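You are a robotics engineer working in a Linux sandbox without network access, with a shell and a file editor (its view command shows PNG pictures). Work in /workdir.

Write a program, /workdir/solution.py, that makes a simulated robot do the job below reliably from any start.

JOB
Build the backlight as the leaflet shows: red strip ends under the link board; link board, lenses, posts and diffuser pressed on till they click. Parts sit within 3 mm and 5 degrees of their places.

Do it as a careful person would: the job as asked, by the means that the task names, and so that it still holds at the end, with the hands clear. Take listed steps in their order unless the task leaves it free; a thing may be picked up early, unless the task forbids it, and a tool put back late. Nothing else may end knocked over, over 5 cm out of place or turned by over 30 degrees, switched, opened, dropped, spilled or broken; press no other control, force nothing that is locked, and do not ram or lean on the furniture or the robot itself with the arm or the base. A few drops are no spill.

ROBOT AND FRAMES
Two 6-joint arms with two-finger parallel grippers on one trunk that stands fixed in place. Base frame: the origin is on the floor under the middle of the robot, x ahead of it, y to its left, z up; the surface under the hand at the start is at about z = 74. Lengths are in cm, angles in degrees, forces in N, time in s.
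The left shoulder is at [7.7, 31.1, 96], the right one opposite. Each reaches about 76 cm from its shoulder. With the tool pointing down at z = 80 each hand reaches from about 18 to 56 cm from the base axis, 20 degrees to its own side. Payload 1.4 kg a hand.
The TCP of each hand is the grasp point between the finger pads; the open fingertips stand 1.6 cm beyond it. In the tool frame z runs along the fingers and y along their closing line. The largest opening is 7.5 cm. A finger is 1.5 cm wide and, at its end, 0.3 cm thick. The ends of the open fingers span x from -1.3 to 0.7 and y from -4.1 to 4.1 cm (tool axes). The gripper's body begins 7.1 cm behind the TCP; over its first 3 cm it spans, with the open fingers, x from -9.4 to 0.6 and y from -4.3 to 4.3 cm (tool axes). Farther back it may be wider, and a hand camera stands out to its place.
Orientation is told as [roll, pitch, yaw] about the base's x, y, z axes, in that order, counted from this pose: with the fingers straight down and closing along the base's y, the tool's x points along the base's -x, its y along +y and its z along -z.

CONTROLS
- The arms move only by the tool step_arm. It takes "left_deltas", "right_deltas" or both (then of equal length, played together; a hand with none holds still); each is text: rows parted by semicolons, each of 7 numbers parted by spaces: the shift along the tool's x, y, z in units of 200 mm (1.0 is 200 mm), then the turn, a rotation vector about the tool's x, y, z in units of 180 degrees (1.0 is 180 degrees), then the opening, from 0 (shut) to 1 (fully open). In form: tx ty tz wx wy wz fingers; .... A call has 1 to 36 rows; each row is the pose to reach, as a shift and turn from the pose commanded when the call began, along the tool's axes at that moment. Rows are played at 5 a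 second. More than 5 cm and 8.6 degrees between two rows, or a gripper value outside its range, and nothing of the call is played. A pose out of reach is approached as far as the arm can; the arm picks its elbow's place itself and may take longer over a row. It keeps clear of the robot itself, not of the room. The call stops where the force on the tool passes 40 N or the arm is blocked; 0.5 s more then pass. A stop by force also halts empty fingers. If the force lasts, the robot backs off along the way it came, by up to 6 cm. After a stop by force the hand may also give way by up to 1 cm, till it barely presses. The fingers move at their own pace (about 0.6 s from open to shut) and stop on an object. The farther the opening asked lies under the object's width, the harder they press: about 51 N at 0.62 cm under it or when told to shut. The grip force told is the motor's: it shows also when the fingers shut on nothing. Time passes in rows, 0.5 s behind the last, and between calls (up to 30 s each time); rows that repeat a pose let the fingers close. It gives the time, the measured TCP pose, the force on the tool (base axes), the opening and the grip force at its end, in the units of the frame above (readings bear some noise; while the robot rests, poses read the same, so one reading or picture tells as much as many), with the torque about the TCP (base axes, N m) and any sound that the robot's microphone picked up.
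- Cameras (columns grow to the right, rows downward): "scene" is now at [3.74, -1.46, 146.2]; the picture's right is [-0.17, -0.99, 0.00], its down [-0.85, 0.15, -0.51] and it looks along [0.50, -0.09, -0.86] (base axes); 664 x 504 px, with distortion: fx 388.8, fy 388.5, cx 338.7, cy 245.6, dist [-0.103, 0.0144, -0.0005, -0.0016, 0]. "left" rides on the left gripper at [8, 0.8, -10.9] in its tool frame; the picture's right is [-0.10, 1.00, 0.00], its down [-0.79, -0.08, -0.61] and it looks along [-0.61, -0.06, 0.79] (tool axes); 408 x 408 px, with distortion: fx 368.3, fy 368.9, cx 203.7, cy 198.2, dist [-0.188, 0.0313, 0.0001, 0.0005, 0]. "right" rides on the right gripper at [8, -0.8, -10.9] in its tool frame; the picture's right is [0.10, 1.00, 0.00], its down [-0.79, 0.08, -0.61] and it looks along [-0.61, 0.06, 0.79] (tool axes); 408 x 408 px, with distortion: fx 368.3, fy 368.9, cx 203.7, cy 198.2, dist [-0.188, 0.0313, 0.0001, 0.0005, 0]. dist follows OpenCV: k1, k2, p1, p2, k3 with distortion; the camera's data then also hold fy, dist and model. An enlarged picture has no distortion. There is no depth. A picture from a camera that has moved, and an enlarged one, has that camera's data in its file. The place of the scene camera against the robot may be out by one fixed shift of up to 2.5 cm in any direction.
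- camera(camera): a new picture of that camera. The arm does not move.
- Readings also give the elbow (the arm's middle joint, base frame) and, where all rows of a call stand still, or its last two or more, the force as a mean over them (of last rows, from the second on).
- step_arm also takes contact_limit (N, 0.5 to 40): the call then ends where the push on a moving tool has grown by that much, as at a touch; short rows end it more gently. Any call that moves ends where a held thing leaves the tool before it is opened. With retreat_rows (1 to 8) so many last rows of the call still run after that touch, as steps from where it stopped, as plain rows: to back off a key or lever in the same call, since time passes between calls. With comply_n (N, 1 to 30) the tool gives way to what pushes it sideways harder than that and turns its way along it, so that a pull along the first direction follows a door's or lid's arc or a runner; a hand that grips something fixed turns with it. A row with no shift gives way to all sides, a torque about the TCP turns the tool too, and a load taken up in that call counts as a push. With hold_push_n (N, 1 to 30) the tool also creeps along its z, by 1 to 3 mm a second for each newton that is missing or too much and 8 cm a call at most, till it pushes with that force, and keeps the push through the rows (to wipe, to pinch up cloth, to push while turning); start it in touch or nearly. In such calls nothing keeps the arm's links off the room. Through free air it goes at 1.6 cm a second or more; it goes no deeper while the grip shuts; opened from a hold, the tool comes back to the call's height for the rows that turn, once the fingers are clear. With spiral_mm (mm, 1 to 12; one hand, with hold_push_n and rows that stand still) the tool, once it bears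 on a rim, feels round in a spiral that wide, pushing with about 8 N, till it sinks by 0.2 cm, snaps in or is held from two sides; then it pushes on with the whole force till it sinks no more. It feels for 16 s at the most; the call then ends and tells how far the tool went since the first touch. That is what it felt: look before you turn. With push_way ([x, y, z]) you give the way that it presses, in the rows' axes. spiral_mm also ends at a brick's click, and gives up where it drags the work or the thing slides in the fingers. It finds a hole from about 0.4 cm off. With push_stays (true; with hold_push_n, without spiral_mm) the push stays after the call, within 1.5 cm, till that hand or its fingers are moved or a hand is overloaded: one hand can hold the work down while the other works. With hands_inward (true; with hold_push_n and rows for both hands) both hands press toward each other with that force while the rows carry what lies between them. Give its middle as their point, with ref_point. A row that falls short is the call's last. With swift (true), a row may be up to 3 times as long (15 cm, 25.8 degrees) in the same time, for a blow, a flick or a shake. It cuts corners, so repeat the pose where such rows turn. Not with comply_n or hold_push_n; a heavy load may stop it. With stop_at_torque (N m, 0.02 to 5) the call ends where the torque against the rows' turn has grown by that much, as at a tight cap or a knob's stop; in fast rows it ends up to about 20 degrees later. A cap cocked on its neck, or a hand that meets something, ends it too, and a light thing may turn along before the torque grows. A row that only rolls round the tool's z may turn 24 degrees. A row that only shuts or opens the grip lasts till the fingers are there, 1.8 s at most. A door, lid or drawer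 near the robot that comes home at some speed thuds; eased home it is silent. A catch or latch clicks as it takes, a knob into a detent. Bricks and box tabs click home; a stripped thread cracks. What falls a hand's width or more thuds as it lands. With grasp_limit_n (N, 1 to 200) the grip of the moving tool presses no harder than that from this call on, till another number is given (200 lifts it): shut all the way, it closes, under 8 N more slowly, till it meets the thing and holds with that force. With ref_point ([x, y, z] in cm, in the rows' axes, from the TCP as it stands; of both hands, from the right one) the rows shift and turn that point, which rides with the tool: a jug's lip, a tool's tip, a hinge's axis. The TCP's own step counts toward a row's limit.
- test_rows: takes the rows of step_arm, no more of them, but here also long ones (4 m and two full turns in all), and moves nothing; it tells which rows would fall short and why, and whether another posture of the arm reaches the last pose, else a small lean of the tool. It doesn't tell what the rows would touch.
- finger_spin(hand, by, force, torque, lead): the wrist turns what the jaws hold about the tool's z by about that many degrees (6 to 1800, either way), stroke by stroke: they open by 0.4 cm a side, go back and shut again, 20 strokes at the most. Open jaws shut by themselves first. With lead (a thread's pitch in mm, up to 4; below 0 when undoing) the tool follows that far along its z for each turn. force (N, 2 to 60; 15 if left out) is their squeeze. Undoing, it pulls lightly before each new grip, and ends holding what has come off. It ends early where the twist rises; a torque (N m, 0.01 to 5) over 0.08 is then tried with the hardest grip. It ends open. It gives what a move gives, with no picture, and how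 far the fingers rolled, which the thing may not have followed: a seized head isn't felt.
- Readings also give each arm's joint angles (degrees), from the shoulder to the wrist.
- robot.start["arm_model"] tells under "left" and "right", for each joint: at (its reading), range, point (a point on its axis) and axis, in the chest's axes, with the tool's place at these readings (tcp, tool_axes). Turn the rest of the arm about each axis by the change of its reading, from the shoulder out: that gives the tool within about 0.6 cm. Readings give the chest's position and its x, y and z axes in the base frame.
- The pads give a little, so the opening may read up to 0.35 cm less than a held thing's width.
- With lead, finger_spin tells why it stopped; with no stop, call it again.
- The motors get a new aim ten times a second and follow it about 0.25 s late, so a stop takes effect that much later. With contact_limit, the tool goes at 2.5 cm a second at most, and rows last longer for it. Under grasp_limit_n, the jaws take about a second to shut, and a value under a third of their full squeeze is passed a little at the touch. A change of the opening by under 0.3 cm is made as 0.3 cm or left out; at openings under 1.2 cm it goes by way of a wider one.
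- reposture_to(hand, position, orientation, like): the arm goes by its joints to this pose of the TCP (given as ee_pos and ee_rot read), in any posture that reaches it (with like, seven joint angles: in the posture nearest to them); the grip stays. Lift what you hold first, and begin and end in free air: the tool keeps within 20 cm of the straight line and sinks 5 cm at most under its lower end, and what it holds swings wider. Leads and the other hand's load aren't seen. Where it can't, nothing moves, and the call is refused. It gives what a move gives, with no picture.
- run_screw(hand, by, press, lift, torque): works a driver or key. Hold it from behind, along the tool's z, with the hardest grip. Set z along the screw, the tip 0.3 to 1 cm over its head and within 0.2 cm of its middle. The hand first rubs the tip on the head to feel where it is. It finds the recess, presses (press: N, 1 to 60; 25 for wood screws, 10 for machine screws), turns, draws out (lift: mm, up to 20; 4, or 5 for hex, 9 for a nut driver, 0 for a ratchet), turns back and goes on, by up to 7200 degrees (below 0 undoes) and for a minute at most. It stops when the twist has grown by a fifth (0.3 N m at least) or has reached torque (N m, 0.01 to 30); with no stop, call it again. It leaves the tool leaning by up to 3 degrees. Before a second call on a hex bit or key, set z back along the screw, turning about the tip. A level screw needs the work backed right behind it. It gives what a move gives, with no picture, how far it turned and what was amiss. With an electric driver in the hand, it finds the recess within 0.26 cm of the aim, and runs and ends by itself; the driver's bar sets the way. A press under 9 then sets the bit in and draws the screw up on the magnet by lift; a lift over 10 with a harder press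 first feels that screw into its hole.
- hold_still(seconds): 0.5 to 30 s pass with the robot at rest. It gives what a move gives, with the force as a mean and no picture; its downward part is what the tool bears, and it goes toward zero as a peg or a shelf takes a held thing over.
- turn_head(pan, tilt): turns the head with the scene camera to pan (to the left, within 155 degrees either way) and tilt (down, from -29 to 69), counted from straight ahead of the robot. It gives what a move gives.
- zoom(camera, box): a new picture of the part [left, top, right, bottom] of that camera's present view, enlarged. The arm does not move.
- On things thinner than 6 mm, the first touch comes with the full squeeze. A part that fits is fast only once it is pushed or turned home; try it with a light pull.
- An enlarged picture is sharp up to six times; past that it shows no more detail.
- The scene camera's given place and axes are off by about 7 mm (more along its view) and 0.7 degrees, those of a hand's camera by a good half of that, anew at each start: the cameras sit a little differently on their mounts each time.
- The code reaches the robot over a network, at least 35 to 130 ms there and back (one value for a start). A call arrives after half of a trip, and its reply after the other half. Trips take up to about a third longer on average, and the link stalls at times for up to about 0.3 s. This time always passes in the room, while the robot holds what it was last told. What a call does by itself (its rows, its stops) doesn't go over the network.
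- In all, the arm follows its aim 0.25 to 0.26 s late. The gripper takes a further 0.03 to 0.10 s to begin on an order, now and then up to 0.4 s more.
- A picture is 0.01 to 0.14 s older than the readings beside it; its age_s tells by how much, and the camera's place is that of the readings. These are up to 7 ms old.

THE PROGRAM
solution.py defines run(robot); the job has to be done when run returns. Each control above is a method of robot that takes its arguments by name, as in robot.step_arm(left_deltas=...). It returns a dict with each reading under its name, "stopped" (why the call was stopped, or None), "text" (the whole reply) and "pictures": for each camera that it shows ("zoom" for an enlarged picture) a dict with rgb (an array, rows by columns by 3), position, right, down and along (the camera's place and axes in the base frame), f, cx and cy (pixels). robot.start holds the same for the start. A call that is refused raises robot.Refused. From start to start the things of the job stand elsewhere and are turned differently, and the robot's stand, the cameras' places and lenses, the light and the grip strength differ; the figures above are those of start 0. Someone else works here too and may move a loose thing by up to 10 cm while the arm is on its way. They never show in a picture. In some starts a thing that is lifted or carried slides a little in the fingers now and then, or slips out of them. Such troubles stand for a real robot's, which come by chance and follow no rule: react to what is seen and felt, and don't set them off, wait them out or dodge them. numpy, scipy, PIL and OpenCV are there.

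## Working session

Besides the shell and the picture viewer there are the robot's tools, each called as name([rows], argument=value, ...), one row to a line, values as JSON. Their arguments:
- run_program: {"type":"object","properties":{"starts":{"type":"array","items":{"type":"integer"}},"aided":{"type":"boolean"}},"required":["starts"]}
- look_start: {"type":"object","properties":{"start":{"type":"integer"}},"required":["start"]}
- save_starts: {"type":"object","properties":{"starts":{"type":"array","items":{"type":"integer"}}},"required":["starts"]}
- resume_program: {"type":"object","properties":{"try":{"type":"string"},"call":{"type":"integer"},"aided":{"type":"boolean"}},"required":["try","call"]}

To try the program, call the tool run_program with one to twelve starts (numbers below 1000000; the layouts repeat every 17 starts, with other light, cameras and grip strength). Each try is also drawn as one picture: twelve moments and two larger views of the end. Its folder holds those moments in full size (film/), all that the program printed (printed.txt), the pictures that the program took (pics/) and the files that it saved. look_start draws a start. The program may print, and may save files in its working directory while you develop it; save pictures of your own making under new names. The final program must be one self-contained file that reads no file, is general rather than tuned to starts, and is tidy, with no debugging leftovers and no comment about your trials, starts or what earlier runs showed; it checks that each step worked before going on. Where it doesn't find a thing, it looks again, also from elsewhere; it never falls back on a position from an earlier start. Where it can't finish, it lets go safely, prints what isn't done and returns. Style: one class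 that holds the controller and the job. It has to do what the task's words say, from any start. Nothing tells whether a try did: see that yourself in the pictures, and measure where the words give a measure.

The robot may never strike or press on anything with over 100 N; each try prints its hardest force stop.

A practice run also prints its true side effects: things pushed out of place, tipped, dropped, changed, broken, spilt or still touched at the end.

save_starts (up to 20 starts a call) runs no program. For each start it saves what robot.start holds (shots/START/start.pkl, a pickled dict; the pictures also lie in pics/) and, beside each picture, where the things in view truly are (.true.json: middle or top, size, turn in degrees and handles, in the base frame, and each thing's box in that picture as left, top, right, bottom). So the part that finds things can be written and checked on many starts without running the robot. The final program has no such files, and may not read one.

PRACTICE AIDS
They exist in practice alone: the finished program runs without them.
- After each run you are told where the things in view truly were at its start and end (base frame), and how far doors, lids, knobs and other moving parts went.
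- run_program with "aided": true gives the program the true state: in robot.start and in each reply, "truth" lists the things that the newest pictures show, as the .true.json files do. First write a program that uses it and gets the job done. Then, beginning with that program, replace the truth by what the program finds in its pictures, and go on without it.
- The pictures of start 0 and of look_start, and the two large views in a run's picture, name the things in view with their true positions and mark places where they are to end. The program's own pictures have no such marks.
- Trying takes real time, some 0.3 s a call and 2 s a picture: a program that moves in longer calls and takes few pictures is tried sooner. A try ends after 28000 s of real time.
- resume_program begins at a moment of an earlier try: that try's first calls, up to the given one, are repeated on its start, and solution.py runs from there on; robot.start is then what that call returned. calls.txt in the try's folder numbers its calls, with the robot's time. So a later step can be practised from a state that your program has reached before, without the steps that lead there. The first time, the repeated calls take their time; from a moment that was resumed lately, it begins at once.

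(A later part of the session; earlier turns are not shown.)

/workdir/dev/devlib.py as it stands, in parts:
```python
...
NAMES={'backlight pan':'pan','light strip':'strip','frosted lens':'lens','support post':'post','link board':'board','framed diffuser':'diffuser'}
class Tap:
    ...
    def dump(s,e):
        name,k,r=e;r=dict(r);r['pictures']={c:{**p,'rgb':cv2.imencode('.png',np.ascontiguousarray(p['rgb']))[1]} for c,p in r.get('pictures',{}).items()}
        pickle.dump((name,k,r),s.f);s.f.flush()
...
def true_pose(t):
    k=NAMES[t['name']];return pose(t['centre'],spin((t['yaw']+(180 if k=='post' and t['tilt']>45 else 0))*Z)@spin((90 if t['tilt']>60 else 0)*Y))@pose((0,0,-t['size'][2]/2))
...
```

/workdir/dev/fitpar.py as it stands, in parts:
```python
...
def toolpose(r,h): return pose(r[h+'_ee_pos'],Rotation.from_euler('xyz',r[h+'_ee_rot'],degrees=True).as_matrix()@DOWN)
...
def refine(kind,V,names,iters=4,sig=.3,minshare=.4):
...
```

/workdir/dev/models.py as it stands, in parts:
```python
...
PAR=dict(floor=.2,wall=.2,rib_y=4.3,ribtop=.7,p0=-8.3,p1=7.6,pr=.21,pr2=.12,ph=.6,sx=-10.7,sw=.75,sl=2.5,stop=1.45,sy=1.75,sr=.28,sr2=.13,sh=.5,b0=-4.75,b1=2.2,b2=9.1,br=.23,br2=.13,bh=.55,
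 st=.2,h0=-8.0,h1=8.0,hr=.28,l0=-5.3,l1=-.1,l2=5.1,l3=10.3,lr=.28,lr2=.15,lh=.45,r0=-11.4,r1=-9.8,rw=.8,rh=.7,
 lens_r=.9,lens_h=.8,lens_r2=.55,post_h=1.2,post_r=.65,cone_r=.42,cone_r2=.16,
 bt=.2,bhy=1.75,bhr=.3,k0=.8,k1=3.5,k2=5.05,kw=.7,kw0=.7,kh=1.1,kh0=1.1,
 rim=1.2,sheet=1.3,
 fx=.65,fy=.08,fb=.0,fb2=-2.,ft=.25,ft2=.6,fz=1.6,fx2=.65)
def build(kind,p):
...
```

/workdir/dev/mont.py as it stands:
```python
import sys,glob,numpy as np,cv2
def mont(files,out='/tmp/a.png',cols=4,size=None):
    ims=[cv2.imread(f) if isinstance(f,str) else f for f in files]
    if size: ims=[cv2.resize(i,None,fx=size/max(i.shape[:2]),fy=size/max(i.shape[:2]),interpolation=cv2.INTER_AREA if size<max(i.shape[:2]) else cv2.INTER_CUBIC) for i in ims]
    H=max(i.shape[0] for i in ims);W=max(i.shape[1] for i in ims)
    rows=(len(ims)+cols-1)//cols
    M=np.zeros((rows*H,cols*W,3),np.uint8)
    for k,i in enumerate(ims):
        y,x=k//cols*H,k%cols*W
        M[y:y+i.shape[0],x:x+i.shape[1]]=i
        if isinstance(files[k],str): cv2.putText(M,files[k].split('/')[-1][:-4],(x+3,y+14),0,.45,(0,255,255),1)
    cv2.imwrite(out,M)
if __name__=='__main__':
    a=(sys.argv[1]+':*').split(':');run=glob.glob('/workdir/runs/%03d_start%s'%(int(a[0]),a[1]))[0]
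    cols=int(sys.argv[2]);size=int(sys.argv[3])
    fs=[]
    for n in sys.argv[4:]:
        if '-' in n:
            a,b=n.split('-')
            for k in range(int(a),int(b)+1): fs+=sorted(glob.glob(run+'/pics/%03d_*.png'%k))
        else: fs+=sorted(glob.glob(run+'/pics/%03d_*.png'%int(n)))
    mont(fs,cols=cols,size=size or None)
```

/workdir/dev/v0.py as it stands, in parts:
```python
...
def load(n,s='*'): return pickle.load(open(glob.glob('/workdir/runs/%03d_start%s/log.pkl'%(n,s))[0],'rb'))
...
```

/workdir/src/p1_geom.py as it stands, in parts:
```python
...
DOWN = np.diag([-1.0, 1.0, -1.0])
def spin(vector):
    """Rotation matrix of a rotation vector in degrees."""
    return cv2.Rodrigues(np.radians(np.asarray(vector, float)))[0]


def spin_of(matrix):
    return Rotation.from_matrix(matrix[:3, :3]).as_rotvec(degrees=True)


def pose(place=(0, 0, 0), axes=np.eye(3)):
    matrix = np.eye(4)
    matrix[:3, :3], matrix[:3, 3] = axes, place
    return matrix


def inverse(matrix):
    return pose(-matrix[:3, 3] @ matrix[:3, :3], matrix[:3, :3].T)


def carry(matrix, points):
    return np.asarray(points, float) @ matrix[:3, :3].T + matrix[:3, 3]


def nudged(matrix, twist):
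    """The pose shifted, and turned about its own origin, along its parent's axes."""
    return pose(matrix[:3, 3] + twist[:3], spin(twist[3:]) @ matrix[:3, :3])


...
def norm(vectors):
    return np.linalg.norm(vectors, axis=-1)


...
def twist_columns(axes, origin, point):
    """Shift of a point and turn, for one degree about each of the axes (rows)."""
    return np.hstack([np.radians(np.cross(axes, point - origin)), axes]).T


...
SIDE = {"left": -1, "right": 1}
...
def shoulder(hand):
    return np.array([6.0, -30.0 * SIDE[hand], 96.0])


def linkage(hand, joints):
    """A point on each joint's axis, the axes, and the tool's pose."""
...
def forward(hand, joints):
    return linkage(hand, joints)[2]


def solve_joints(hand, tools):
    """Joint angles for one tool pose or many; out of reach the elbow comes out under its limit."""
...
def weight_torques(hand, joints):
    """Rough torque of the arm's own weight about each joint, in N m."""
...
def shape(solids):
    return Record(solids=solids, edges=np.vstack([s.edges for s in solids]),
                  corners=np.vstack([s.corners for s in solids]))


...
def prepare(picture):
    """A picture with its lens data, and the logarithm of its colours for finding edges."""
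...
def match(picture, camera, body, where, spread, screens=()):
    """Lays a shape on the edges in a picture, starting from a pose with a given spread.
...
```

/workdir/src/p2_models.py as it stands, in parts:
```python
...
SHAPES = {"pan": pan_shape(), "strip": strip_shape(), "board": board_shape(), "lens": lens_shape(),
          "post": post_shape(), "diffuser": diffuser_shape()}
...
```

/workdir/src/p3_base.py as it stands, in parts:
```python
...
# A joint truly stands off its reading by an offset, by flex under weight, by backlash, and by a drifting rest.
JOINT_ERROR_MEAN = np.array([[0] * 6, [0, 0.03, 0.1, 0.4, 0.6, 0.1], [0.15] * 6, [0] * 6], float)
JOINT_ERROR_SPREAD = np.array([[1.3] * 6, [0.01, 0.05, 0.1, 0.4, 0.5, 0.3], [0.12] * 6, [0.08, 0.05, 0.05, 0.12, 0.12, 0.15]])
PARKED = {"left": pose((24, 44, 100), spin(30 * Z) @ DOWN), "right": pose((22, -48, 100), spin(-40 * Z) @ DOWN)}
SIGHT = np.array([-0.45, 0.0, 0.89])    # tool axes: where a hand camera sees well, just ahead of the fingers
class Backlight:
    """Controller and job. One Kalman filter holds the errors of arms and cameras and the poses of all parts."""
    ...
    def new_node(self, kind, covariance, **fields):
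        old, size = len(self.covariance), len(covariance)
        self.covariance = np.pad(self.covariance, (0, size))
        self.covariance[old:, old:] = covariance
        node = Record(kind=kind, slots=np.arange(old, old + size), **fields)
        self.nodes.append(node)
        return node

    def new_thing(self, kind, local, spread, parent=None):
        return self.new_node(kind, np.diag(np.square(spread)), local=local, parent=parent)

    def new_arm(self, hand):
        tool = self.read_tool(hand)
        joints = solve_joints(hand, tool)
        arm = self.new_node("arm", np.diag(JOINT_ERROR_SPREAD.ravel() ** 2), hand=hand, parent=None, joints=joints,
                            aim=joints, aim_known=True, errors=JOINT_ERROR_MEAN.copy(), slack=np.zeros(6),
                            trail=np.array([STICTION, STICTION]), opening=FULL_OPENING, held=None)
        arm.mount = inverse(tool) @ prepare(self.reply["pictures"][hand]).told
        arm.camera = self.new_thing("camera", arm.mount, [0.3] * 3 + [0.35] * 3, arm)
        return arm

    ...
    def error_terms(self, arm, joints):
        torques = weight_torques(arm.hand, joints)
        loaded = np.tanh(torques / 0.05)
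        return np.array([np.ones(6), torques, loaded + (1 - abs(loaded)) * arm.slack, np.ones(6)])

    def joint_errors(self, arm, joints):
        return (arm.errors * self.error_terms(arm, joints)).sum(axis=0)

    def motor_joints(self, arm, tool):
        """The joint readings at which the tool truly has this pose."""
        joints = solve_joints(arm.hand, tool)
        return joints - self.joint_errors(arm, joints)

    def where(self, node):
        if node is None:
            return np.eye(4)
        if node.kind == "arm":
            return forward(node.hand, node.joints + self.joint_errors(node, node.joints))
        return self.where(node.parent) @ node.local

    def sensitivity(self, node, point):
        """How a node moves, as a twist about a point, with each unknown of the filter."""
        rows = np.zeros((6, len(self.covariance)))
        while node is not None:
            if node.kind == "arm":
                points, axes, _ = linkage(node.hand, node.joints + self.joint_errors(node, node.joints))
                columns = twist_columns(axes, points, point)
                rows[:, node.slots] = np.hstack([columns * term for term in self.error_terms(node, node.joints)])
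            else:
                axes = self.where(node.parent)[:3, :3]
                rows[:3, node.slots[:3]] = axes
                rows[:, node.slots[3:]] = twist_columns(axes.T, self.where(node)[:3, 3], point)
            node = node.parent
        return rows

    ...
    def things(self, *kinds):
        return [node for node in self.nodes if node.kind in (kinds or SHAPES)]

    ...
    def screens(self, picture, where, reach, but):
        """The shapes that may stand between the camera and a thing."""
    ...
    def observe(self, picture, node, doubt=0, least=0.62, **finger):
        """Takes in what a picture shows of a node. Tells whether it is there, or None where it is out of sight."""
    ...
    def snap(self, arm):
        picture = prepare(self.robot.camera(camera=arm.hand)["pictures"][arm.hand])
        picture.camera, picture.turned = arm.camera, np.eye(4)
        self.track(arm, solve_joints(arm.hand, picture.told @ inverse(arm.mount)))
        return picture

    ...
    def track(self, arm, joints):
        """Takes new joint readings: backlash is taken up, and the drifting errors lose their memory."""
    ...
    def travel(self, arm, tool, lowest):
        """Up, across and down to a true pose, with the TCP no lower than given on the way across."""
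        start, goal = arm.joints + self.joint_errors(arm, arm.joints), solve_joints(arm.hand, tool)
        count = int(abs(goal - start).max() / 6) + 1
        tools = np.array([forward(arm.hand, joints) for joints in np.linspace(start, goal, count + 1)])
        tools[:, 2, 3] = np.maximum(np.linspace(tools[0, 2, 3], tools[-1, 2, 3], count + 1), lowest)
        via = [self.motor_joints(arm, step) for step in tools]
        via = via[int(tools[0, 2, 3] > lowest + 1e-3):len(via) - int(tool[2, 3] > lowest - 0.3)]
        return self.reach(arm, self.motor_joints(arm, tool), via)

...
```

```bash
cd /workdir/dev; export OPENBLAS_NUM_THREADS=1; cat > off.py <<'E'
import os,glob,sys
os.environ['OFFLINE']='1';os.environ['OPENBLAS_NUM_THREADS']='1'
for f in sorted(glob.glob('/workdir/src/p[0-9]*.py'))+['/workdir/dev/devlib.py']: exec(compile(open(f).read(),f,'exec'))
from mont import mont
def rundir(n,s): return glob.glob('/workdir/runs/%03d_start%s'%(n,s))[0]
def readlog(n,s,pics=True):
    f=open(rundir(n,s)+'/log.pk','rb');out=[]
    while True:
        try: name,k,r=pickle.load(f)
        except EOFError: return out
        if pics:
            for p in r['pictures'].values(): p['rgb']=cv2.imdecode(p['rgb'],1)
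        out.append((name,k,r))
def truth(r):
    T=r.get('truth',[]);return T['things'] if isinstance(T,dict) else T
def rtool(r,h): return pose(r[h+'_ee_pos'],Rotation.from_euler('xyz',r[h+'_ee_rot'],degrees=True).as_matrix()@DOWN)
def draw(pic,fits,k=2):
    im=cv2.resize(np.clip(pic.rgb,0,255).astype(np.uint8)[...,::-1],None,fx=k,fy=k,interpolation=cv2.INTER_CUBIC)
    for f in fits:
        if f is None: continue
        for (u,v),g in zip(f.line.pixels,f.found):
            cv2.circle(im,(int((u+.5)*k*16-8),int((v+.5)*k*16-8)),12,(0,255,0) if g>.5 else (0,0,255),-1,cv2.LINE_AA,4)
    return im
E
cat > b1.py <<'E'
from off import *
OUT=[]
for s in [0,3,5,9,10,13,15]:
    L=readlog(9,s);st=L[0][2];mount={h:inverse(rtool(st,h))@prepare(st['pictures'][h]).told for h in SIDE}
    T=[t for n,k,r in L if n=='camera' and k['camera']=='scene' for t in truth(r) if t['name'] in NAMES and t['tilt'] in (0,90)]
    prev={h:solve_joints(h,rtool(st,h)) for h in SIDE}
    for i,(n,k,r) in enumerate(L):
        if 'left_ee_pos' in r: last=r
        if n=='camera' and k['camera']!='scene' and L[i-1][0]=='step_arm':
            h=k['camera'];pic=prepare(r['pictures'][h]);q=solve_joints(h,pic.told@inverse(mount[h]));q0=solve_joints(h,rtool(last,h))
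            d=Backlight(Record(start=st));d.reply=last;a=d.arms[h];a.joints=q;a.errors*=0
            d.covariance[a.slots,a.slots]*=0;d.covariance[a.camera.slots,a.camera.slots]=np.r_[[.7]*3,[1.5]*3]**2
            for t in T: d.new_thing(NAMES[t['name']],true_pose(t),[.035,.035,.02,.05,.05,.3])
            pic.camera,pic.turned=a.camera,np.eye(4);got=[]
            for nd in sorted(d.things('pan','strip','lens','post','board'),key=lambda n:-norm(SHAPES[n.kind].corners).max()):
                d.reply=last
                if d.observe(pic,nd,least=.7): got.append(nd.kind)
            C=d.covariance[np.ix_(a.camera.slots,a.camera.slots)]
            OUT.append(dict(s=s,h=h,q=q,prev=prev[h],local=a.camera.local,mount=mount[h],C=C,got=got));prev[h]=q
            if s==10: print(h,q-q0,len(got),np.sqrt(np.diag(C)))
pickle.dump(OUT,open('/tmp/b1.pkl','wb'))
E
time python3 b1.py
```

```text
right [-0.06 -0.02 -0.01  0.01 -0.05 -0.05] 1 [0.08 0.13 0.05 0.25 0.15 0.31]
right [ 0.06 -0.03  0.04 -0.03 -0.01  0.01] 1 [0.07 0.1  0.05 0.15 0.17 0.31]
right [ 0.04  0.21 -0.26  0.09  0.03  0.02] 3 [0.06 0.09 0.05 0.14 0.11 0.13]
right [-0.02 -0.   -0.04  0.08 -0.01 -0.01] 1 [0.07 0.09 0.04 0.18 0.15 0.3 ]
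right [ 0.   -0.01  0.01 -0.01  0.01  0.02] 0 [0.7 0.7 0.7 1.5 1.5 1.5]
left [ 0.02 -0.16  0.27 -0.12  0.07  0.07] 1 [0.08 0.14 0.07 0.18 0.17 0.29]
left [-0.02 -0.27  0.5  -0.27 -0.04 -0.03] 1 [0.08 0.13 0.05 0.18 0.18 0.29]
left [-0.06 -0.07  0.09 -0.01 -0.05 -0.08] 2 [0.06 0.12 0.05 0.17 0.12 0.16]
left [-0.03 -0.21  0.39 -0.17 -0.03 -0.05] 1 [0.07 0.12 0.06 0.17 0.16 0.28]
left [ 0.01 -0.02 -0.05  0.1  -0.05 -0.03] 2 [0.23 0.2  0.31 0.41 0.83 0.33]
left [-0.    0.1  -0.13  0.07  0.03 -0.06] 2 [0.17 0.12 0.11 0.28 0.51 0.24]
left [-0.07 -0.1   0.09 -0.03 -0.03 -0.05] 3 [0.09 0.1  0.11 0.29 0.26 0.16]
left [-0.13  0.07 -0.09  0.01 -0.06 -0.19] 5 [0.09 0.1  0.08 0.25 0.28 0.13]
left [-0.04 -0.08  0.06 -0.   -0.04 -0.03] 2 [0.11 0.21 0.32 0.63 0.5  0.26]
left [-0.08 -0.44  0.84 -0.45 -0.1  -0.08] 1 [0.37 0.43 0.44 1.   0.95 1.37]
left [-0.07  0.08 -0.18  0.11 -0.03 -0.04] 2 [0.33 0.44 0.2  0.86 0.74 0.46]
real	0m14.374s
user	0m13.787s
sys	0m0.485s
```

```bash
cd /workdir/dev; cat > b2.py <<'E'
from off import *
np.set_printoptions(precision=3)
L=readlog(9,10,False);st=L[0][2]
def told(p):
    u,_,v=np.linalg.svd(np.array([p['right'],p['down'],p['along']]).T);return pose(p['position'],u@v)
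mount={h:inverse(rtool(st,h))@told(st['pictures'][h]) for h in SIDE}
for i,(n,k,r) in enumerate(L):
    if 'left_ee_pos' in r: last=r
    if n in('camera','zoom') and k['camera']=='left':
        h='left';p=list(r['pictures'].values())[0];m=inverse(rtool(last,h))@told(p)
        print(n[0],m[:3,3],spin_of(m@inverse(mount[h])),p['position'],solve_joints(h,rtool(last,h))-np.delete(last[h+'_joint angles'],2))
E
python3 b2.py; cat > b3.py <<'E'
from off import *
O=pickle.load(open('/tmp/b1.pkl','rb'));O=[o for o in O if o['got']]
keys=sorted({(o['s'],o['h']) for o in O})
def fit(per,shared,name,base=0):
    rowsA=[];ys=[]
    np_=sum(len(s) for f,s in per)+6+6;ns=sum(len(s) for f,s in shared)
    for o in O:
        h=o['h'];q=o['q'];pts,ax,tool=linkage(h,q);cam=tool@o['mount'];R=tool[:3,:3]
        y=np.r_[o['local'][:3,3]-o['mount'][:3,3],spin_of(o['local']@inverse(o['mount']))]
        B=np.kron(np.eye(2),R.T);J=B@twist_columns(ax,pts,cam[:3,3]);o['tau']=weight_torques(h,q)
        Jb=B@np.hstack([np.eye(6)[:,:3],twist_columns(np.eye(3),shoulder(h),cam[:3,3])])
        A=np.zeros((6,np_*len(keys)+ns));k=keys.index((o['s'],h))*np_
        A[:,k:k+np_]=np.hstack([J*f(o)*s for f,s in per]+[np.eye(6)*[.3,.3,.3,.3,.3,.3],Jb*base*np.array([.3,.3,.3,.4,.4,.4])])
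        if ns: A[:,-ns:]=np.hstack([J*f(o)*s for f,s in shared])
        W=np.linalg.inv(np.linalg.cholesky(o['C']+J@J.T*.05**2));rowsA.append(W@A);ys.append(W@y)
    A=np.vstack(rowsA);y=np.concatenate(ys);w=np.ones(len(y))
    for it in range(4):
        H=A.T@(A*w[:,None])+np.eye(A.shape[1]);x=np.linalg.solve(H,A.T@(w*y));r=y-A@x;w=np.repeat(1/(1+(r.reshape(-1,6)**2).sum(1)/20),6)
    cost=20*np.log(1+(r.reshape(-1,6)**2).sum(1)/20).sum()
    print('%-28s cost %.0f prior %.0f -2logE %.0f'%(name,cost,x@x,cost+x@x+np.linalg.slogdet(H)[1]),(x[-ns:].reshape(-1,6)*[s for f,s in shared]).round(2).tolist() if ns else '')
    return x[:np_*len(keys)].reshape(len(keys),-1)
one=lambda o:1;tau=lambda o:o['tau'];dirn=lambda o:-np.sign(o['q']-o['prev']);sg=lambda o:np.tanh(o['tau']/.05)
mid=np.array([0,45,80,55,90,0]);lin=lambda o:np.radians(o['q']-mid);S=lambda v:np.ones(6)*v
s1=lambda o:np.sin(np.radians(o['q']));c1=lambda o:np.cos(np.radians(o['q']));s2=lambda o:np.sin(np.radians(2*o['q']));c2=lambda o:np.cos(np.radians(2*o['q']))
print(len(O)*6)
sh=[(tau,S(1)),(dirn,S(.3)),(sg,S(.3))]
fit([(one,S(1))],[],'offset');fit([(one,S(1))],sh,'+shared');fit([(one,S(1))],sh,'+base',1)
fit([(one,S(1)),(lin,S(.7))],sh,'+lin');fit([(one,S(1)),(s1,S(.7)),(c1,S(.7))],sh,'+sin1');fit([(one,S(1)),(s2,S(.4)),(c2,S(.4))],sh,'+sin2')
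fit([(one,S(1)),(dirn,S(.1))],sh,'+dir');fit([(one,S(1)),(tau,np.array([.01,.05,.1,.3,.3,.3]))],sh,'+tau')
x=fit([(one,S(1)),(s1,S(.7)),(c1,S(.7)),(dirn,S(.1))],sh,'+sin1+dir');print(np.sqrt((x**2).mean(0)).reshape(-1,6))
E
python3 b3.py
```

```text
c [  8.053   0.817 -10.95 ] [-0.063 -0.015 -0.052] [28.59 -1.79 94.97] [-0.052 -0.044 -0.016 -0.046 -0.045 -0.054]
c [  8.062   0.77  -10.945] [-0.017 -0.042  0.009] [41.42 -1.53 95.56] [ 0.026 -0.093  0.1   -0.119 -0.04   0.026]
c [  8.062   0.77  -10.945] [-0.016 -0.044  0.009] [41.42 -1.53 95.56] [ 0.026 -0.093  0.1   -0.119 -0.04   0.026]
z [  8.062   0.77  -10.945] [-0.016 -0.044  0.009] [41.42 -1.53 95.56] [ 0.026 -0.093  0.1   -0.119 -0.04   0.026]
c [  7.962   0.873 -10.949] [-0.001  0.038  0.032] [ 19.4  -17.08  94.96] [-0.032  0.008  0.03  -0.077  0.041  0.003]
c [  7.962   0.873 -10.949] [0.007 0.036 0.031] [ 19.4  -17.08  94.96] [-0.032  0.008  0.03  -0.077  0.041  0.003]
z [  7.962   0.873 -10.949] [0.008 0.037 0.034] [ 19.4  -17.08  94.96] [-0.032  0.008  0.03  -0.077  0.041  0.003]
c [  8.06    0.853 -10.955] [ 0.021 -0.006  0.014] [33.9  -1.79 91.48] [-0.021 -0.141  0.111 -0.014  0.035 -0.011]
c [  7.998   0.833 -10.956] [0.054 0.027 0.038] [19.98 33.84 92.53] [ 0.008 -0.037  0.027 -0.024  0.001  0.008]
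c [  7.998   0.833 -10.956] [0.053 0.031 0.038] [19.98 33.84 92.53] [ 0.008 -0.037  0.027 -0.024  0.001  0.008]
z [  7.998   0.833 -10.956] [0.053 0.031 0.038] [19.98 33.84 92.53] [ 0.008 -0.037  0.027 -0.024  0.001  0.008]
c [  7.97    0.817 -10.923] [-0.048 -0.004  0.054] [27.01 16.19 93.85] [ 0.022 -0.052  0.036 -0.044 -0.03   0.028]
c [  7.964   0.825 -10.913] [-0.041 -0.006  0.059] [27.01 16.2  93.84] [ 0.022 -0.052  0.036 -0.044 -0.03   0.028]
z [  7.964   0.825 -10.913] [-0.041 -0.006  0.059] [27.01 16.2  93.84] [ 0.022 -0.052  0.036 -0.044 -0.03   0.028]
c [  8.053   0.843 -10.946] [-0.008 -0.048 -0.019] [40.83 31.72 93.22] [ 0.03  -0.041  0.123 -0.085  0.029 -0.066]
c [  7.903   0.828 -10.92 ] [0.01  0.053 0.061] [36.13 -4.19 92.99] [-0.02   0.023 -0.156  0.077  0.045  0.089]
c [  8.008   0.865 -10.96 ] [ 0.03  -0.02  -0.006] [45.66 31.42 91.67] [ 0.036  0.058 -0.083  0.013  0.046  0.014]
c [  8.077   0.766 -10.945] [-0.038 -0.065 -0.003] [61.67 14.38 95.41] [-0.036  0.027 -0.03   0.001  0.052 -0.007]
c [  7.992   0.894 -10.932] [-0.002  0.012 -0.017] [52.72 19.69 90.08] [-0.043 -0.083  0.14  -0.059 -0.01   0.049]
600
offset                       cost 1896 prior 285 -2logE 2804 
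+shared                      cost 1654 prior 276 -2logE 2635 [[0.0, 0.01, 0.14, 0.04, -1.69, -0.23], [0.17, 0.02, 0.01, -0.01, 0.11, 0.09], [0.0, -0.05, -0.32, 0.06, 0.5, 0.1]]
+base                        cost 742 prior 299 -2logE 1906 [[0.0, 0.05, 0.09, 0.33, -0.81, -0.33], [0.13, 0.04, 0.01, 0.02, 0.05, 0.06], [0.0, -0.11, -0.15, 0.01, 0.29, 0.06]]
+lin                         cost 1209 prior 326 -2logE 2413 [[0.0, 0.08, 0.22, -0.16, -1.53, -0.05], [0.12, 0.02, 0.0, 0.01, 0.09, 0.14], [0.0, -0.42, -0.45, 0.07, 0.43, 0.2]]
+sin1                        cost 1142 prior 305 -2logE 2379 [[0.0, 0.08, 0.21, -0.07, -1.49, 0.01], [0.12, 0.02, 0.01, 0.01, 0.09, 0.12], [0.0, -0.39, -0.41, 0.05, 0.42, 0.11]]
+sin2                        cost 1095 prior 345 -2logE 2377 [[0.0, 0.07, 0.2, 0.01, -1.53, -0.43], [0.12, 0.02, 0.01, 0.02, 0.09, 0.1], [0.0, -0.42, -0.4, 0.02, 0.44, 0.09]]
+dir                         cost 1427 prior 334 -2logE 2578 [[0.0, 0.01, 0.12, 0.03, -1.71, -0.34], [0.14, 0.01, 0.01, 0.02, 0.1, 0.08], [0.0, -0.08, -0.27, 0.02, 0.46, 0.17]]
+tau                         cost 1621 prior 291 -2logE 2638 [[0.0, 0.01, 0.15, 0.01, -1.7, -0.22], [0.17, 0.03, 0.01, -0.01, 0.1, 0.09], [0.0, -0.08, -0.32, 0.06, 0.51, 0.1]]
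+sin1+dir                    cost 1026 prior 324 -2logE 2379 [[0.0, 0.08, 0.18, -0.12, -1.53, -0.01], [0.09, 0.02, 0.0, 0.02, 0.09, 0.11], [0.0, -0.4, -0.35, 0.03, 0.41, 0.15]]
[[0.5  1.14 1.39 1.46 0.93 1.79]
 [0.95 0.51 0.85 0.75 0.55 0.31]
 [0.47 1.27 0.56 1.02 0.57 0.47]
 [0.78 0.43 0.44 0.76 0.74 0.54]
 [0.95 0.77 0.82 0.8  0.82 0.64]
 [0.   0.   0.   0.   0.   0.  ]]
```

```bash
cd /workdir/dev; cat > b2.py <<'E'
from off import *
np.set_printoptions(precision=3)
def told(p):
    u,_,v=np.linalg.svd(np.array([p['right'],p['down'],p['along']]).T);return pose(p['position'],u@v)
for s in (0,3,10,13):
  L=readlog(9,s,False);h='left';M=[]
  for i,(n,k,r) in enumerate(L):
    if 'left_ee_pos' in r: last=r
    if n=='camera' and k['camera']==h and L[i-1][0]=='step_arm':
        T=told(r['pictures'][h]);m=inverse(rtool(last,h))@T;m2=inverse(forward(h,np.delete(last[h+'_joint angles'],2)))@T
        M.append(np.r_[m[:3,3],spin_of(m),m2[:3,3],spin_of(m2)])
  print(np.mean(M,0),np.std(M,0))
E
python3 b2.py; python3 - <<'E'
s=open('b3.py').read()
s=s[:s.index('print(len(O)*6)')]
s=s.replace('name,base=0)','name,base=(0,0),link=(0,0),pr=0)').replace('+6+6;','+6+6+24;').replace('Jb*base*np.array([.3,.3,.3,.4,.4,.4])]','Jb*np.repeat(base,3),Jl]')
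s=s.replace("        A=np.zeros((6,","""        s_=SIDE[h];F=[spin(s_*q[0]*Z)];F+=[F[0]@spin(q[1]*Y)];F+=[F[1]@spin((q[2]-90)*Y)];F+=[F[2]@spin((q[3]-90)*Y)]
        Jl=np.hstack([B@np.hstack([np.eye(6)[:,:3]@f,twist_columns(f.T,p,cam[:3,3])])*np.repeat(link,3) for f,p in zip(F,pts[1:])])
        A=np.zeros((6,""")
s+='''
sh=[(tau,np.array([.01,.1,.2,.5,.5,.3])),(dirn,S(.3)),(sg,np.array([.01,.01,.01,.3,.3,.3]))];P=[(one,S(1.2))]
fit(P,sh,'bt',(.5,0));fit(P,sh,'br',(0,.7));x=fit(P,sh,'b',(.5,.5));print((x[:,12:18]*.5).round(2))
fit(P,sh,'link t',(0,0),(.2,0));fit(P,sh,'link r',(0,0),(0,.4));fit(P,sh,'b+link t',(.5,.5),(.1,0));fit(P,sh,'b+link r',(.5,.5),(0,.2))
fit(P+[(dirn,S(.1))],sh,'b+dir',(.5,.5));fit(P+[(lin,S(.4))],sh,'b+lin',(.5,.5));fit(P+[(s2,S(.2)),(c2,S(.2))],sh,'b+sin2',(.5,.5));fit(P+[(tau,np.array([.01,.05,.1,.3,.3,.3]))],sh,'b+tau',(.5,.5))
'''
open('b3.py','w').write(s)
E
python3 b3.py
```

```text
[  7.967   0.754 -10.905 -28.363 -31.4    91.895   7.985   0.752 -10.907 -28.339 -31.376  91.895] [0.04  0.061 0.026 0.106 0.047 0.04  0.047 0.062 0.033 0.088 0.045 0.062]
[  7.967   0.774 -10.925 -28.453 -31.397  91.818   7.948   0.769 -10.922 -28.439 -31.437  91.831] [0.041 0.046 0.021 0.041 0.058 0.029 0.039 0.053 0.027 0.059 0.04  0.044]
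[  8.013   0.833 -10.944 -28.416 -31.41   91.823   8.008   0.828 -10.952 -28.446 -31.427  91.807] [0.052 0.038 0.013 0.05  0.028 0.032 0.06  0.047 0.027 0.064 0.034 0.046]
[  7.995   0.827 -10.93  -28.457 -31.405  91.728   7.993   0.827 -10.922 -28.436 -31.375  91.723] [0.036 0.036 0.021 0.065 0.042 0.045 0.037 0.045 0.027 0.078 0.055 0.027]
bt                           cost 942 prior 205 -2logE 2002 [[0.0, 0.03, 0.36, -0.01, -0.69, -0.05], [0.12, 0.02, 0.02, 0.01, 0.08, 0.06], [0.0, -0.0, -0.0, 0.1, 0.27, 0.06]]
br                           cost 1214 prior 268 -2logE 2295 [[0.0, 0.03, -0.01, 0.59, -0.72, -0.04], [0.16, 0.04, 0.01, 0.03, 0.06, 0.08], [0.0, 0.0, 0.0, -0.04, 0.32, 0.02]]
b                            cost 719 prior 214 -2logE 1854 [[0.0, 0.05, 0.06, 0.37, -0.57, -0.05], [0.13, 0.04, 0.0, 0.02, 0.05, 0.06], [0.0, -0.0, -0.0, 0.0, 0.25, 0.03]]
[[-1.6  -0.23  0.05 -0.01 -0.87 -0.07]
 [ 0.03  0.04  0.   -0.14  0.05  0.07]
 [ 0.67 -0.18 -0.55  0.03 -0.89 -0.01]
 [-1.3  -0.31 -0.37 -0.   -0.16  0.04]
 [-0.06 -0.27 -0.61 -0.1  -1.03  0.07]
 [-1.03 -0.32 -0.06 -0.11 -0.14  0.01]
 [ 0.51 -0.3   0.49  0.07 -0.54 -0.05]
 [ 0.03  0.24  0.08 -0.02 -0.06  0.05]
 [ 0.45 -0.21 -0.08 -0.06 -0.92  0.  ]
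 [-0.37 -0.19 -0.01 -0.21 -0.25  0.02]
 [ 0.51  0.04 -0.29  0.09 -0.73  0.06]
 [ 0.26  0.21  0.36  0.12 -0.11 -0.14]
 [-0.6   0.13 -0.18 -0.08 -0.83  0.06]
 [ 0.96  0.26  0.57  0.19 -0.09 -0.2 ]]
link t                       cost 1313 prior 244 -2logE 2376 [[0.0, -0.0, 0.11, 0.23, -0.94, -0.04], [0.15, 0.02, 0.01, 0.04, 0.08, 0.08], [0.0, 0.0, -0.0, 0.06, 0.32, 0.06]]
link r                       cost 1429 prior 264 -2logE 2492 [[0.0, 0.01, 0.08, 0.22, -0.98, -0.05], [0.16, 0.02, -0.0, 0.01, 0.08, 0.09], [0.0, -0.0, -0.0, 0.06, 0.36, 0.08]]
b+link t                     cost 683 prior 222 -2logE 1851 [[0.0, 0.04, 0.04, 0.38, -0.45, -0.06], [0.13, 0.04, 0.0, 0.02, 0.04, 0.06], [0.0, 0.0, -0.0, -0.01, 0.23, 0.03]]
b+link r                     cost 670 prior 225 -2logE 1845 [[0.0, 0.05, 0.07, 0.35, -0.56, -0.08], [0.13, 0.04, 0.0, 0.02, 0.03, 0.06], [0.0, -0.0, -0.0, 0.0, 0.25, 0.04]]
b+dir                        cost 663 prior 217 -2logE 1906 [[0.0, 0.05, 0.05, 0.32, -0.61, -0.04], [0.11, 0.04, 0.01, 0.02, 0.04, 0.06], [0.0, -0.0, -0.0, -0.01, 0.24, 0.06]]
b+lin                        cost 676 prior 222 -2logE 1907 [[0.0, 0.05, 0.06, 0.34, -0.55, -0.04], [0.12, 0.04, 0.0, 0.02, 0.05, 0.06], [0.0, -0.0, -0.0, -0.0, 0.24, 0.01]]
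b+sin2                       cost 636 prior 237 -2logE 1894 [[0.0, 0.05, 0.04, 0.34, -0.53, -0.04], [0.12, 0.05, 0.0, 0.02, 0.05, 0.06], [0.0, -0.0, -0.0, -0.0, 0.24, -0.01]]
b+tau                        cost 708 prior 218 -2logE 1868 [[0.0, 0.05, 0.05, 0.36, -0.55, -0.05], [0.13, 0.04, 0.0, 0.02, 0.05, 0.06], [0.0, -0.0, -0.0, 0.0, 0.25, 0.03]]
```

```bash
cd /workdir/dev; python3 - <<'E'
from off import *
for s in (0,3):
    L=readlog(9,s,False);st=L[0][2];print(st['arm_model']['left'] if s==0 else '');print([ (r['chest position'],r['chest axes']) for n,k,r in L if 'chest axes' in r][::9])
E
grep -h "^left\|^right" -A3 ../runs/009_start{0,3}/dev.txt | grep -v fingers | head -0; python3 - <<'E'
s=open('/workdir/dev/b3.py').read()
s=s[:s.index('sh=[(tau,np')]
s=s.replace('np.repeat(base,3)','(np.repeat(base,3) if len(base)==2 else np.array(base))')
s+='''
sh=[(tau,np.array([.01,.1,.2,.5,.5,.3])),(dirn,S(.3)),(sg,np.array([.01,.01,.01,.3,.3,.3]))];P=[(one,S(1.2))]
for b in [(.8,.3,.4,.15,.6,.1),(.8,.3,.4,0,.6,0),(.8,0,0,0,.6,0),(.8,.3,0,0,.6,0),(.8,.8,.8,0,.6,0)]:
    x=fit(P,sh,str(b),b)
x=fit(P,sh,'',(.8,.5,.5,.3,.6,.1),(.05,.1));print(np.c_[x[:,:6]*1.2,x[:,6:9]*.3,x[:,12:18]*[.8,.5,.5,.3,.6,.1]].round(2))
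'''
exec(s)
E
```

```text
{'at': [-31.81, 4.61, 0.0, 95.28, 79.71, 90.76, -31.4], 'range': [[-148.0, 173.0], [-88.0, 118.0], [0.0, 0.0], [2.0, 175.0], [-88.0, 88.0], [2.0, 178.0], [-118.0, 118.0]], 'point': [[6.0, 30.0, -4.09], [7.7, 31.05, 0.0], [7.7, 31.05, 0.0], [9.51, 32.17, 26.31], [30.89, 45.44, 28.02], [34.29, 47.55, 20.65], [30.93, 45.52, 17.09]], 'axis': [[0.0, 0.0, -1.0], [-0.5271, 0.8498, 0.0], [0.0, 0.0, 0.0], [-0.5271, 0.8498, 0.0], [-0.5271, 0.8498, 0.0], [0.8498, 0.5271, 0.007], [0.001, -0.0149, 0.9999]], 'slides': [False, False, False, False, False, False, False], 'tcp': [26.52, 45.68, 3.99], 'tool_axes': [[-1.0, -0.0073, 0.0009], [-0.0073, 0.9999, 0.0149], [-0.001, 0.0149, -0.9999]]}
[([-0.01, -0.01, 96.0], [[1.0, 0.0, 0.0], [0.0, 1.0, 0.0], [0.0, 0.0, 1.0]]), ([-0.01, -0.01, 96.0], [[1.0, 0.0, 0.0], [0.0, 1.0, 0.0], [0.0, 0.0, 1.0]]), ([-0.01, -0.01, 96.0], [[1.0, 0.0, 0.0], [0.0, 1.0, 0.0], [0.0, 0.0, 1.0]])]

[([-0.02, 0.0, 96.0], [[1.0, 0.0, 0.0], [0.0, 1.0, 0.0], [0.0, 0.0, 1.0]]), ([-0.02, 0.0, 96.0], [[1.0, 0.0, 0.0], [0.0, 1.0, 0.0], [0.0, 0.0, 1.0]]), ([-0.02, 0.0, 96.0], [[1.0, 0.0, 0.0], [0.0, 1.0, 0.0], [0.0, 0.0, 1.0]])]
(0.8, 0.3, 0.4, 0.15, 0.6, 0.1) cost 718 prior 195 -2logE 1815 [[0.0, 0.05, 0.05, 0.38, -0.55, -0.06], [0.13, 0.04, -0.0, 0.02, 0.05, 0.06], [0.0, -0.0, -0.0, 0.0, 0.24, 0.03]]
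(0.8, 0.3, 0.4, 0, 0.6, 0)   cost 720 prior 194 -2logE 1810 [[0.0, 0.05, 0.05, 0.38, -0.54, -0.06], [0.13, 0.04, 0.0, 0.02, 0.05, 0.06], [0.0, -0.0, -0.0, 0.0, 0.24, 0.02]]
(0.8, 0, 0, 0, 0.6, 0)       cost 802 prior 184 -2logE 1838 [[0.0, 0.05, -0.04, 0.43, -0.83, -0.08], [0.13, 0.05, -0.01, 0.02, 0.06, 0.04], [0.0, 0.0, -0.0, -0.03, 0.29, 0.02]]
(0.8, 0.3, 0, 0, 0.6, 0)     cost 746 prior 188 -2logE 1814 [[0.0, 0.04, 0.06, 0.36, -0.59, -0.05], [0.13, 0.04, 0.0, 0.02, 0.06, 0.05], [0.0, 0.0, -0.0, 0.03, 0.26, 0.02]]
(0.8, 0.8, 0.8, 0, 0.6, 0)   cost 717 prior 186 -2logE 1833 [[0.0, 0.06, 0.05, 0.37, -0.52, -0.06], [0.13, 0.04, 0.0, 0.02, 0.05, 0.06], [0.0, -0.0, -0.0, -0.0, 0.24, 0.02]]
                             cost 677 prior 205 -2logE 1825 [[0.0, 0.05, 0.04, 0.39, -0.5, -0.07], [0.13, 0.04, 0.0, 0.02, 0.04, 0.06], [0.0, -0.0, -0.0, -0.0, 0.24, 0.03]]
[[ 0.49  0.62 -1.03 -2.76  1.93  0.14  0.21  0.34 -0.36 -1.64 -0.24  0.01 -0.03 -0.93 -0.  ]
 [ 0.43 -0.69 -0.7   0.96  1.76  0.07  0.05 -0.05 -0.12  0.    0.04  0.01 -0.09  0.06  0.  ]
 [ 0.08  0.21 -0.27  2.09  1.04 -0.28 -0.58  0.06  0.59  0.7  -0.19 -0.47  0.02 -0.91 -0.  ]
 [ 0.04 -0.77 -0.99 -2.46 -1.22 -1.83 -0.32 -0.18  0.09 -1.49 -0.22 -0.3   0.02 -0.16  0.  ]
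 [-0.48  0.38 -0.83  0.65 -1.05 -3.54  0.58 -0.14 -0.52 -0.11 -0.28 -0.63 -0.04 -0.99  0.  ]
 [-0.16 -0.43 -1.04 -1.73 -0.38  1.82 -0.26 -0.22 -0.18 -1.25 -0.23 -0.02 -0.03 -0.15 -0.  ]
 [ 0.36 -0.59  1.82 -0.38  1.76  0.49  0.11  0.24 -0.38  0.53 -0.29  0.47  0.05 -0.56 -0.  ]
 [ 0.3  -0.23 -0.39  0.27  1.78  1.32  0.38  0.   -0.15  0.01  0.25  0.08 -0.02 -0.06  0.  ]
 [ 0.02  0.42  0.35  0.39  0.2  -0.05  0.2  -0.17 -0.14  0.49 -0.16 -0.03 -0.06 -0.87 -0.  ]
 [ 0.1  -0.48 -0.5  -0.38  0.36  0.99 -0.06  0.43  0.08 -0.45 -0.15  0.02 -0.11 -0.3   0.  ]
 [-0.49  0.5  -0.38  1.5  -1.26 -0.83  0.01 -0.14 -0.46  0.5   0.06 -0.24  0.09 -0.73  0.  ]
 [-0.86 -0.04  0.01  0.88  0.22  3.64  0.35 -0.13 -0.05  0.31  0.18  0.32  0.06 -0.12 -0.01]
 [-0.49  0.5  -0.3  -1.2  -1.57 -2.27 -0.12 -0.15  0.32 -0.59  0.12 -0.14 -0.03 -0.8   0.  ]
 [-1.26  0.34  0.31  2.09 -0.81  3.38  0.16 -0.5  -0.02  1.11  0.2   0.48  0.08 -0.1  -0.01]]
```

```bash
cd /workdir/src; python3 - <<'E'
s=open('p3_base.py').read()
a=s.index('JOINT_ERROR_MEAN =');b=s.index('PARKED =')
s=s[:a]+'''JOINT_ERROR_MEAN = np.array([[0] * 6, [0, 0.05, 0.05, 0.38, 0.2, 0], [0.13, 0.04, 0, 0.02, 0.05, 0.06], [0] * 6])
JOINT_ERROR_SPREAD = np.array([[0.7, 0.7, 0.9, 1.7, 1.4, 2.0], [0.01, 0.03, 0.08, 0.2, 0.5, 0.3],
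                               [0.06, 0.03, 0.03, 0.04, 0.05, 0.06], [0.08, 0.06, 0.06, 0.12, 0.12, 0.15]])
'''+s[b:]
s=s.replace('''hand=hand, parent=None, joints=joints,''','''hand=hand, parent=base, joints=joints,''')
s=s.replace('''        arm = self.new_node("arm",''','''        base = self.new_thing("base", pose(shoulder(hand)), [0.9, 0.4, 0.5, 0.2, 0.6, 0.1])
        arm = self.new_node("arm",''')
s=s.replace('''        torques = weight_torques(arm.hand, joints)
        loaded = np.tanh(torques / 0.05)
        return np.array([np.ones(6), torques, loaded + (1 - abs(loaded)) * arm.slack, np.ones(6)])
''','''        return np.array([np.ones(6), weight_torques(arm.hand, joints), arm.slack, np.ones(6)])
''')
s=s.replace('''    def motor_joints(self, arm, tool):
        """The joint readings at which the tool truly has this pose."""
        joints = solve_joints(arm.hand, tool)
        return joints - self.joint_errors(arm, joints)
''','''    def footing(self, arm):
        """Takes the arm's nominal poses to true ones."""
        return arm.parent.local @ pose(-shoulder(arm.hand))

    def true_joints(self, arm, tools):
        return solve_joints(arm.hand, inverse(self.footing(arm)) @ tools)

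    def motor_joints(self, arm, tool):
        """The joint readings at which the tool truly has this pose."""
        joints = self.true_joints(arm, tool)
        return joints - self.joint_errors(arm, joints)
''')
s=s.replace('''            return forward(node.hand, node.joints +''','''            return self.footing(node) @ forward(node.hand, node.joints +''')
s=s.replace('''                columns = twist_columns(axes, points, point)''','''                columns = twist_columns(axes, carry(self.footing(node), points), point)''')
s=s.replace('''        self.track(arm, solve_joints(arm.hand, picture.told @ inverse(arm.mount)))
''','')
s=s.replace('''start, goal = arm.joints + self.joint_errors(arm, arm.joints), solve_joints(arm.hand, tool)''','''start, goal = self.true_joints(arm, np.array([self.where(arm), tool]))''')
s=s.replace('''tools = np.array([forward(arm.hand, joints) for joints in np.linspace(start, goal, count + 1)])''','''tools = self.footing(arm) @ [forward(arm.hand, joints) for joints in np.linspace(start, goal, count + 1)]''')
open('p3_base.py','w').write(s)
E
cd ../dev; export OPENBLAS_NUM_THREADS=1; cat > t5.py <<'E'
from fitpar import *
import off
VV={k:[] for k in ['pan','strip']};PAR.update(h0=-8.4,h1=7.2,l0=-5.85,l1=-.63,l2=4.6,l3=9.8) if 'shift' in sys.argv else 0
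B={k:build(k,PAR) for k in VV}
for s in [0,3,5,9,10,13,15]:
    L=off.readlog(9,s);T=[t for n,k,r in L if n=='camera' and k['camera']=='scene' for t in off.truth(r)];prev={}
    for n,k,r in L:
        if 'left_ee_pos' in r: last=r
        if n not in('camera','zoom') or k['camera']=='scene': continue
        h=k['camera'];pic=prepare(list(r['pictures'].values())[0]);scr=screens(toolpose(last,h),last[h+'_width']/2)
        if n=='camera' and prev.get('q')==last['time_s']: continue
        if n=='camera': prev={'q':last['time_s']}
        for i,t in enumerate(T):
            kd=NAMES.get(t['name'])
            if kd not in VV or t['tilt'] or norm(t['centre']-pic.told[:3,3])>34: continue
            W=off.true_pose(t);S=np.diag([1.,1.,.6,1.5,1.5,2])**2
            if n=='zoom':
                if i not in prev: continue
                W=prev[i];S=S*.02
            f=match(pic,pic.told,B[kd],W,S,scr)
            if f and f.count>70 and f.share>(.45 if n=='camera' else .25):
                prev[i]=nudged(W,f.twist);VV[kd].append(dict(pic=pic,cam=pic.told,W=prev[i],S=S*.3 if n=='camera' else S*3,scr=scr,z=n=='zoom'))
out=[]
for k,names in [('strip','st h0 h1 hr l0 l1 l2 l3 lr lr2 lh r0 r1 rw'),('pan','floor wall rib_y ribtop p0 p1 pr pr2 ph sx sw sl stop sy sr sr2 sh b0 b1 b2 br br2 bh')]:
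    V=VV[k];fits=refine(k,V,names.split(),6,minshare=.3);print(np.array([f.share for f in fits if f])[:30])
    o=[(v,f) for v,f in zip(V,fits) if f and v['z']][:3]
    out+=[draw(v['pic'],[f],2) for v,f in o]
mont(out,cols=3,size=540)
E
time python3 t5.py shift| grep -v ' [0-4] share'
```

```text
strip 5 share 0.99 22 / 22
st=0.159(0.010) h0=-8.462(0.029) h1=7.010(0.019) hr=0.259(0.005) l0=-5.965(0.028) l1=-0.770(0.025) l2=4.424(0.022) l3=9.612(0.016) lr=0.270(0.004) lr2=0.286(0.003) lh=0.109(0.008) r0=-11.394(0.035) r1=-10.130(0.032) rw=0.761(0.009)
[0.97 0.88 0.84 0.98 0.97 0.95 1.   0.95 0.97 0.99 0.94 1.   1.   0.99 1.   0.98 0.99 1.   1.   0.99 0.98 1.  ]
pan 5 share 0.93 89 / 89
floor=0.440(0.003) wall=0.261(0.003) rib_y=4.211(0.002) ribtop=1.071(0.005) p0=-8.522(0.004) p1=7.016(0.005) pr=0.202(0.002) pr2=0.187(0.003) ph=0.391(0.006) sx=-10.831(0.004) sw=0.756(0.002) sl=2.447(0.003) stop=1.807(0.006) sy=1.705(0.002) sr=0.246(0.003) sr2=0.254(0.004) sh=0.342(0.008) b0=-5.015(0.005) b1=1.802(0.006) b2=8.618(0.004) br=0.258(0.002) br2=0.264(0.002) bh=0.398(0.006)
[0.97 0.98 0.98 1.   0.96 0.92 0.91 0.86 0.95 0.91 0.92 0.98 0.97 0.88 0.93 0.96 0.93 0.96 0.96 1.   0.94 0.96 0.93 0.89 0.92 0.96 0.93 0.91 1.   0.87]
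real	0m42.703s
user	0m38.621s
sys	0m3.957s
```

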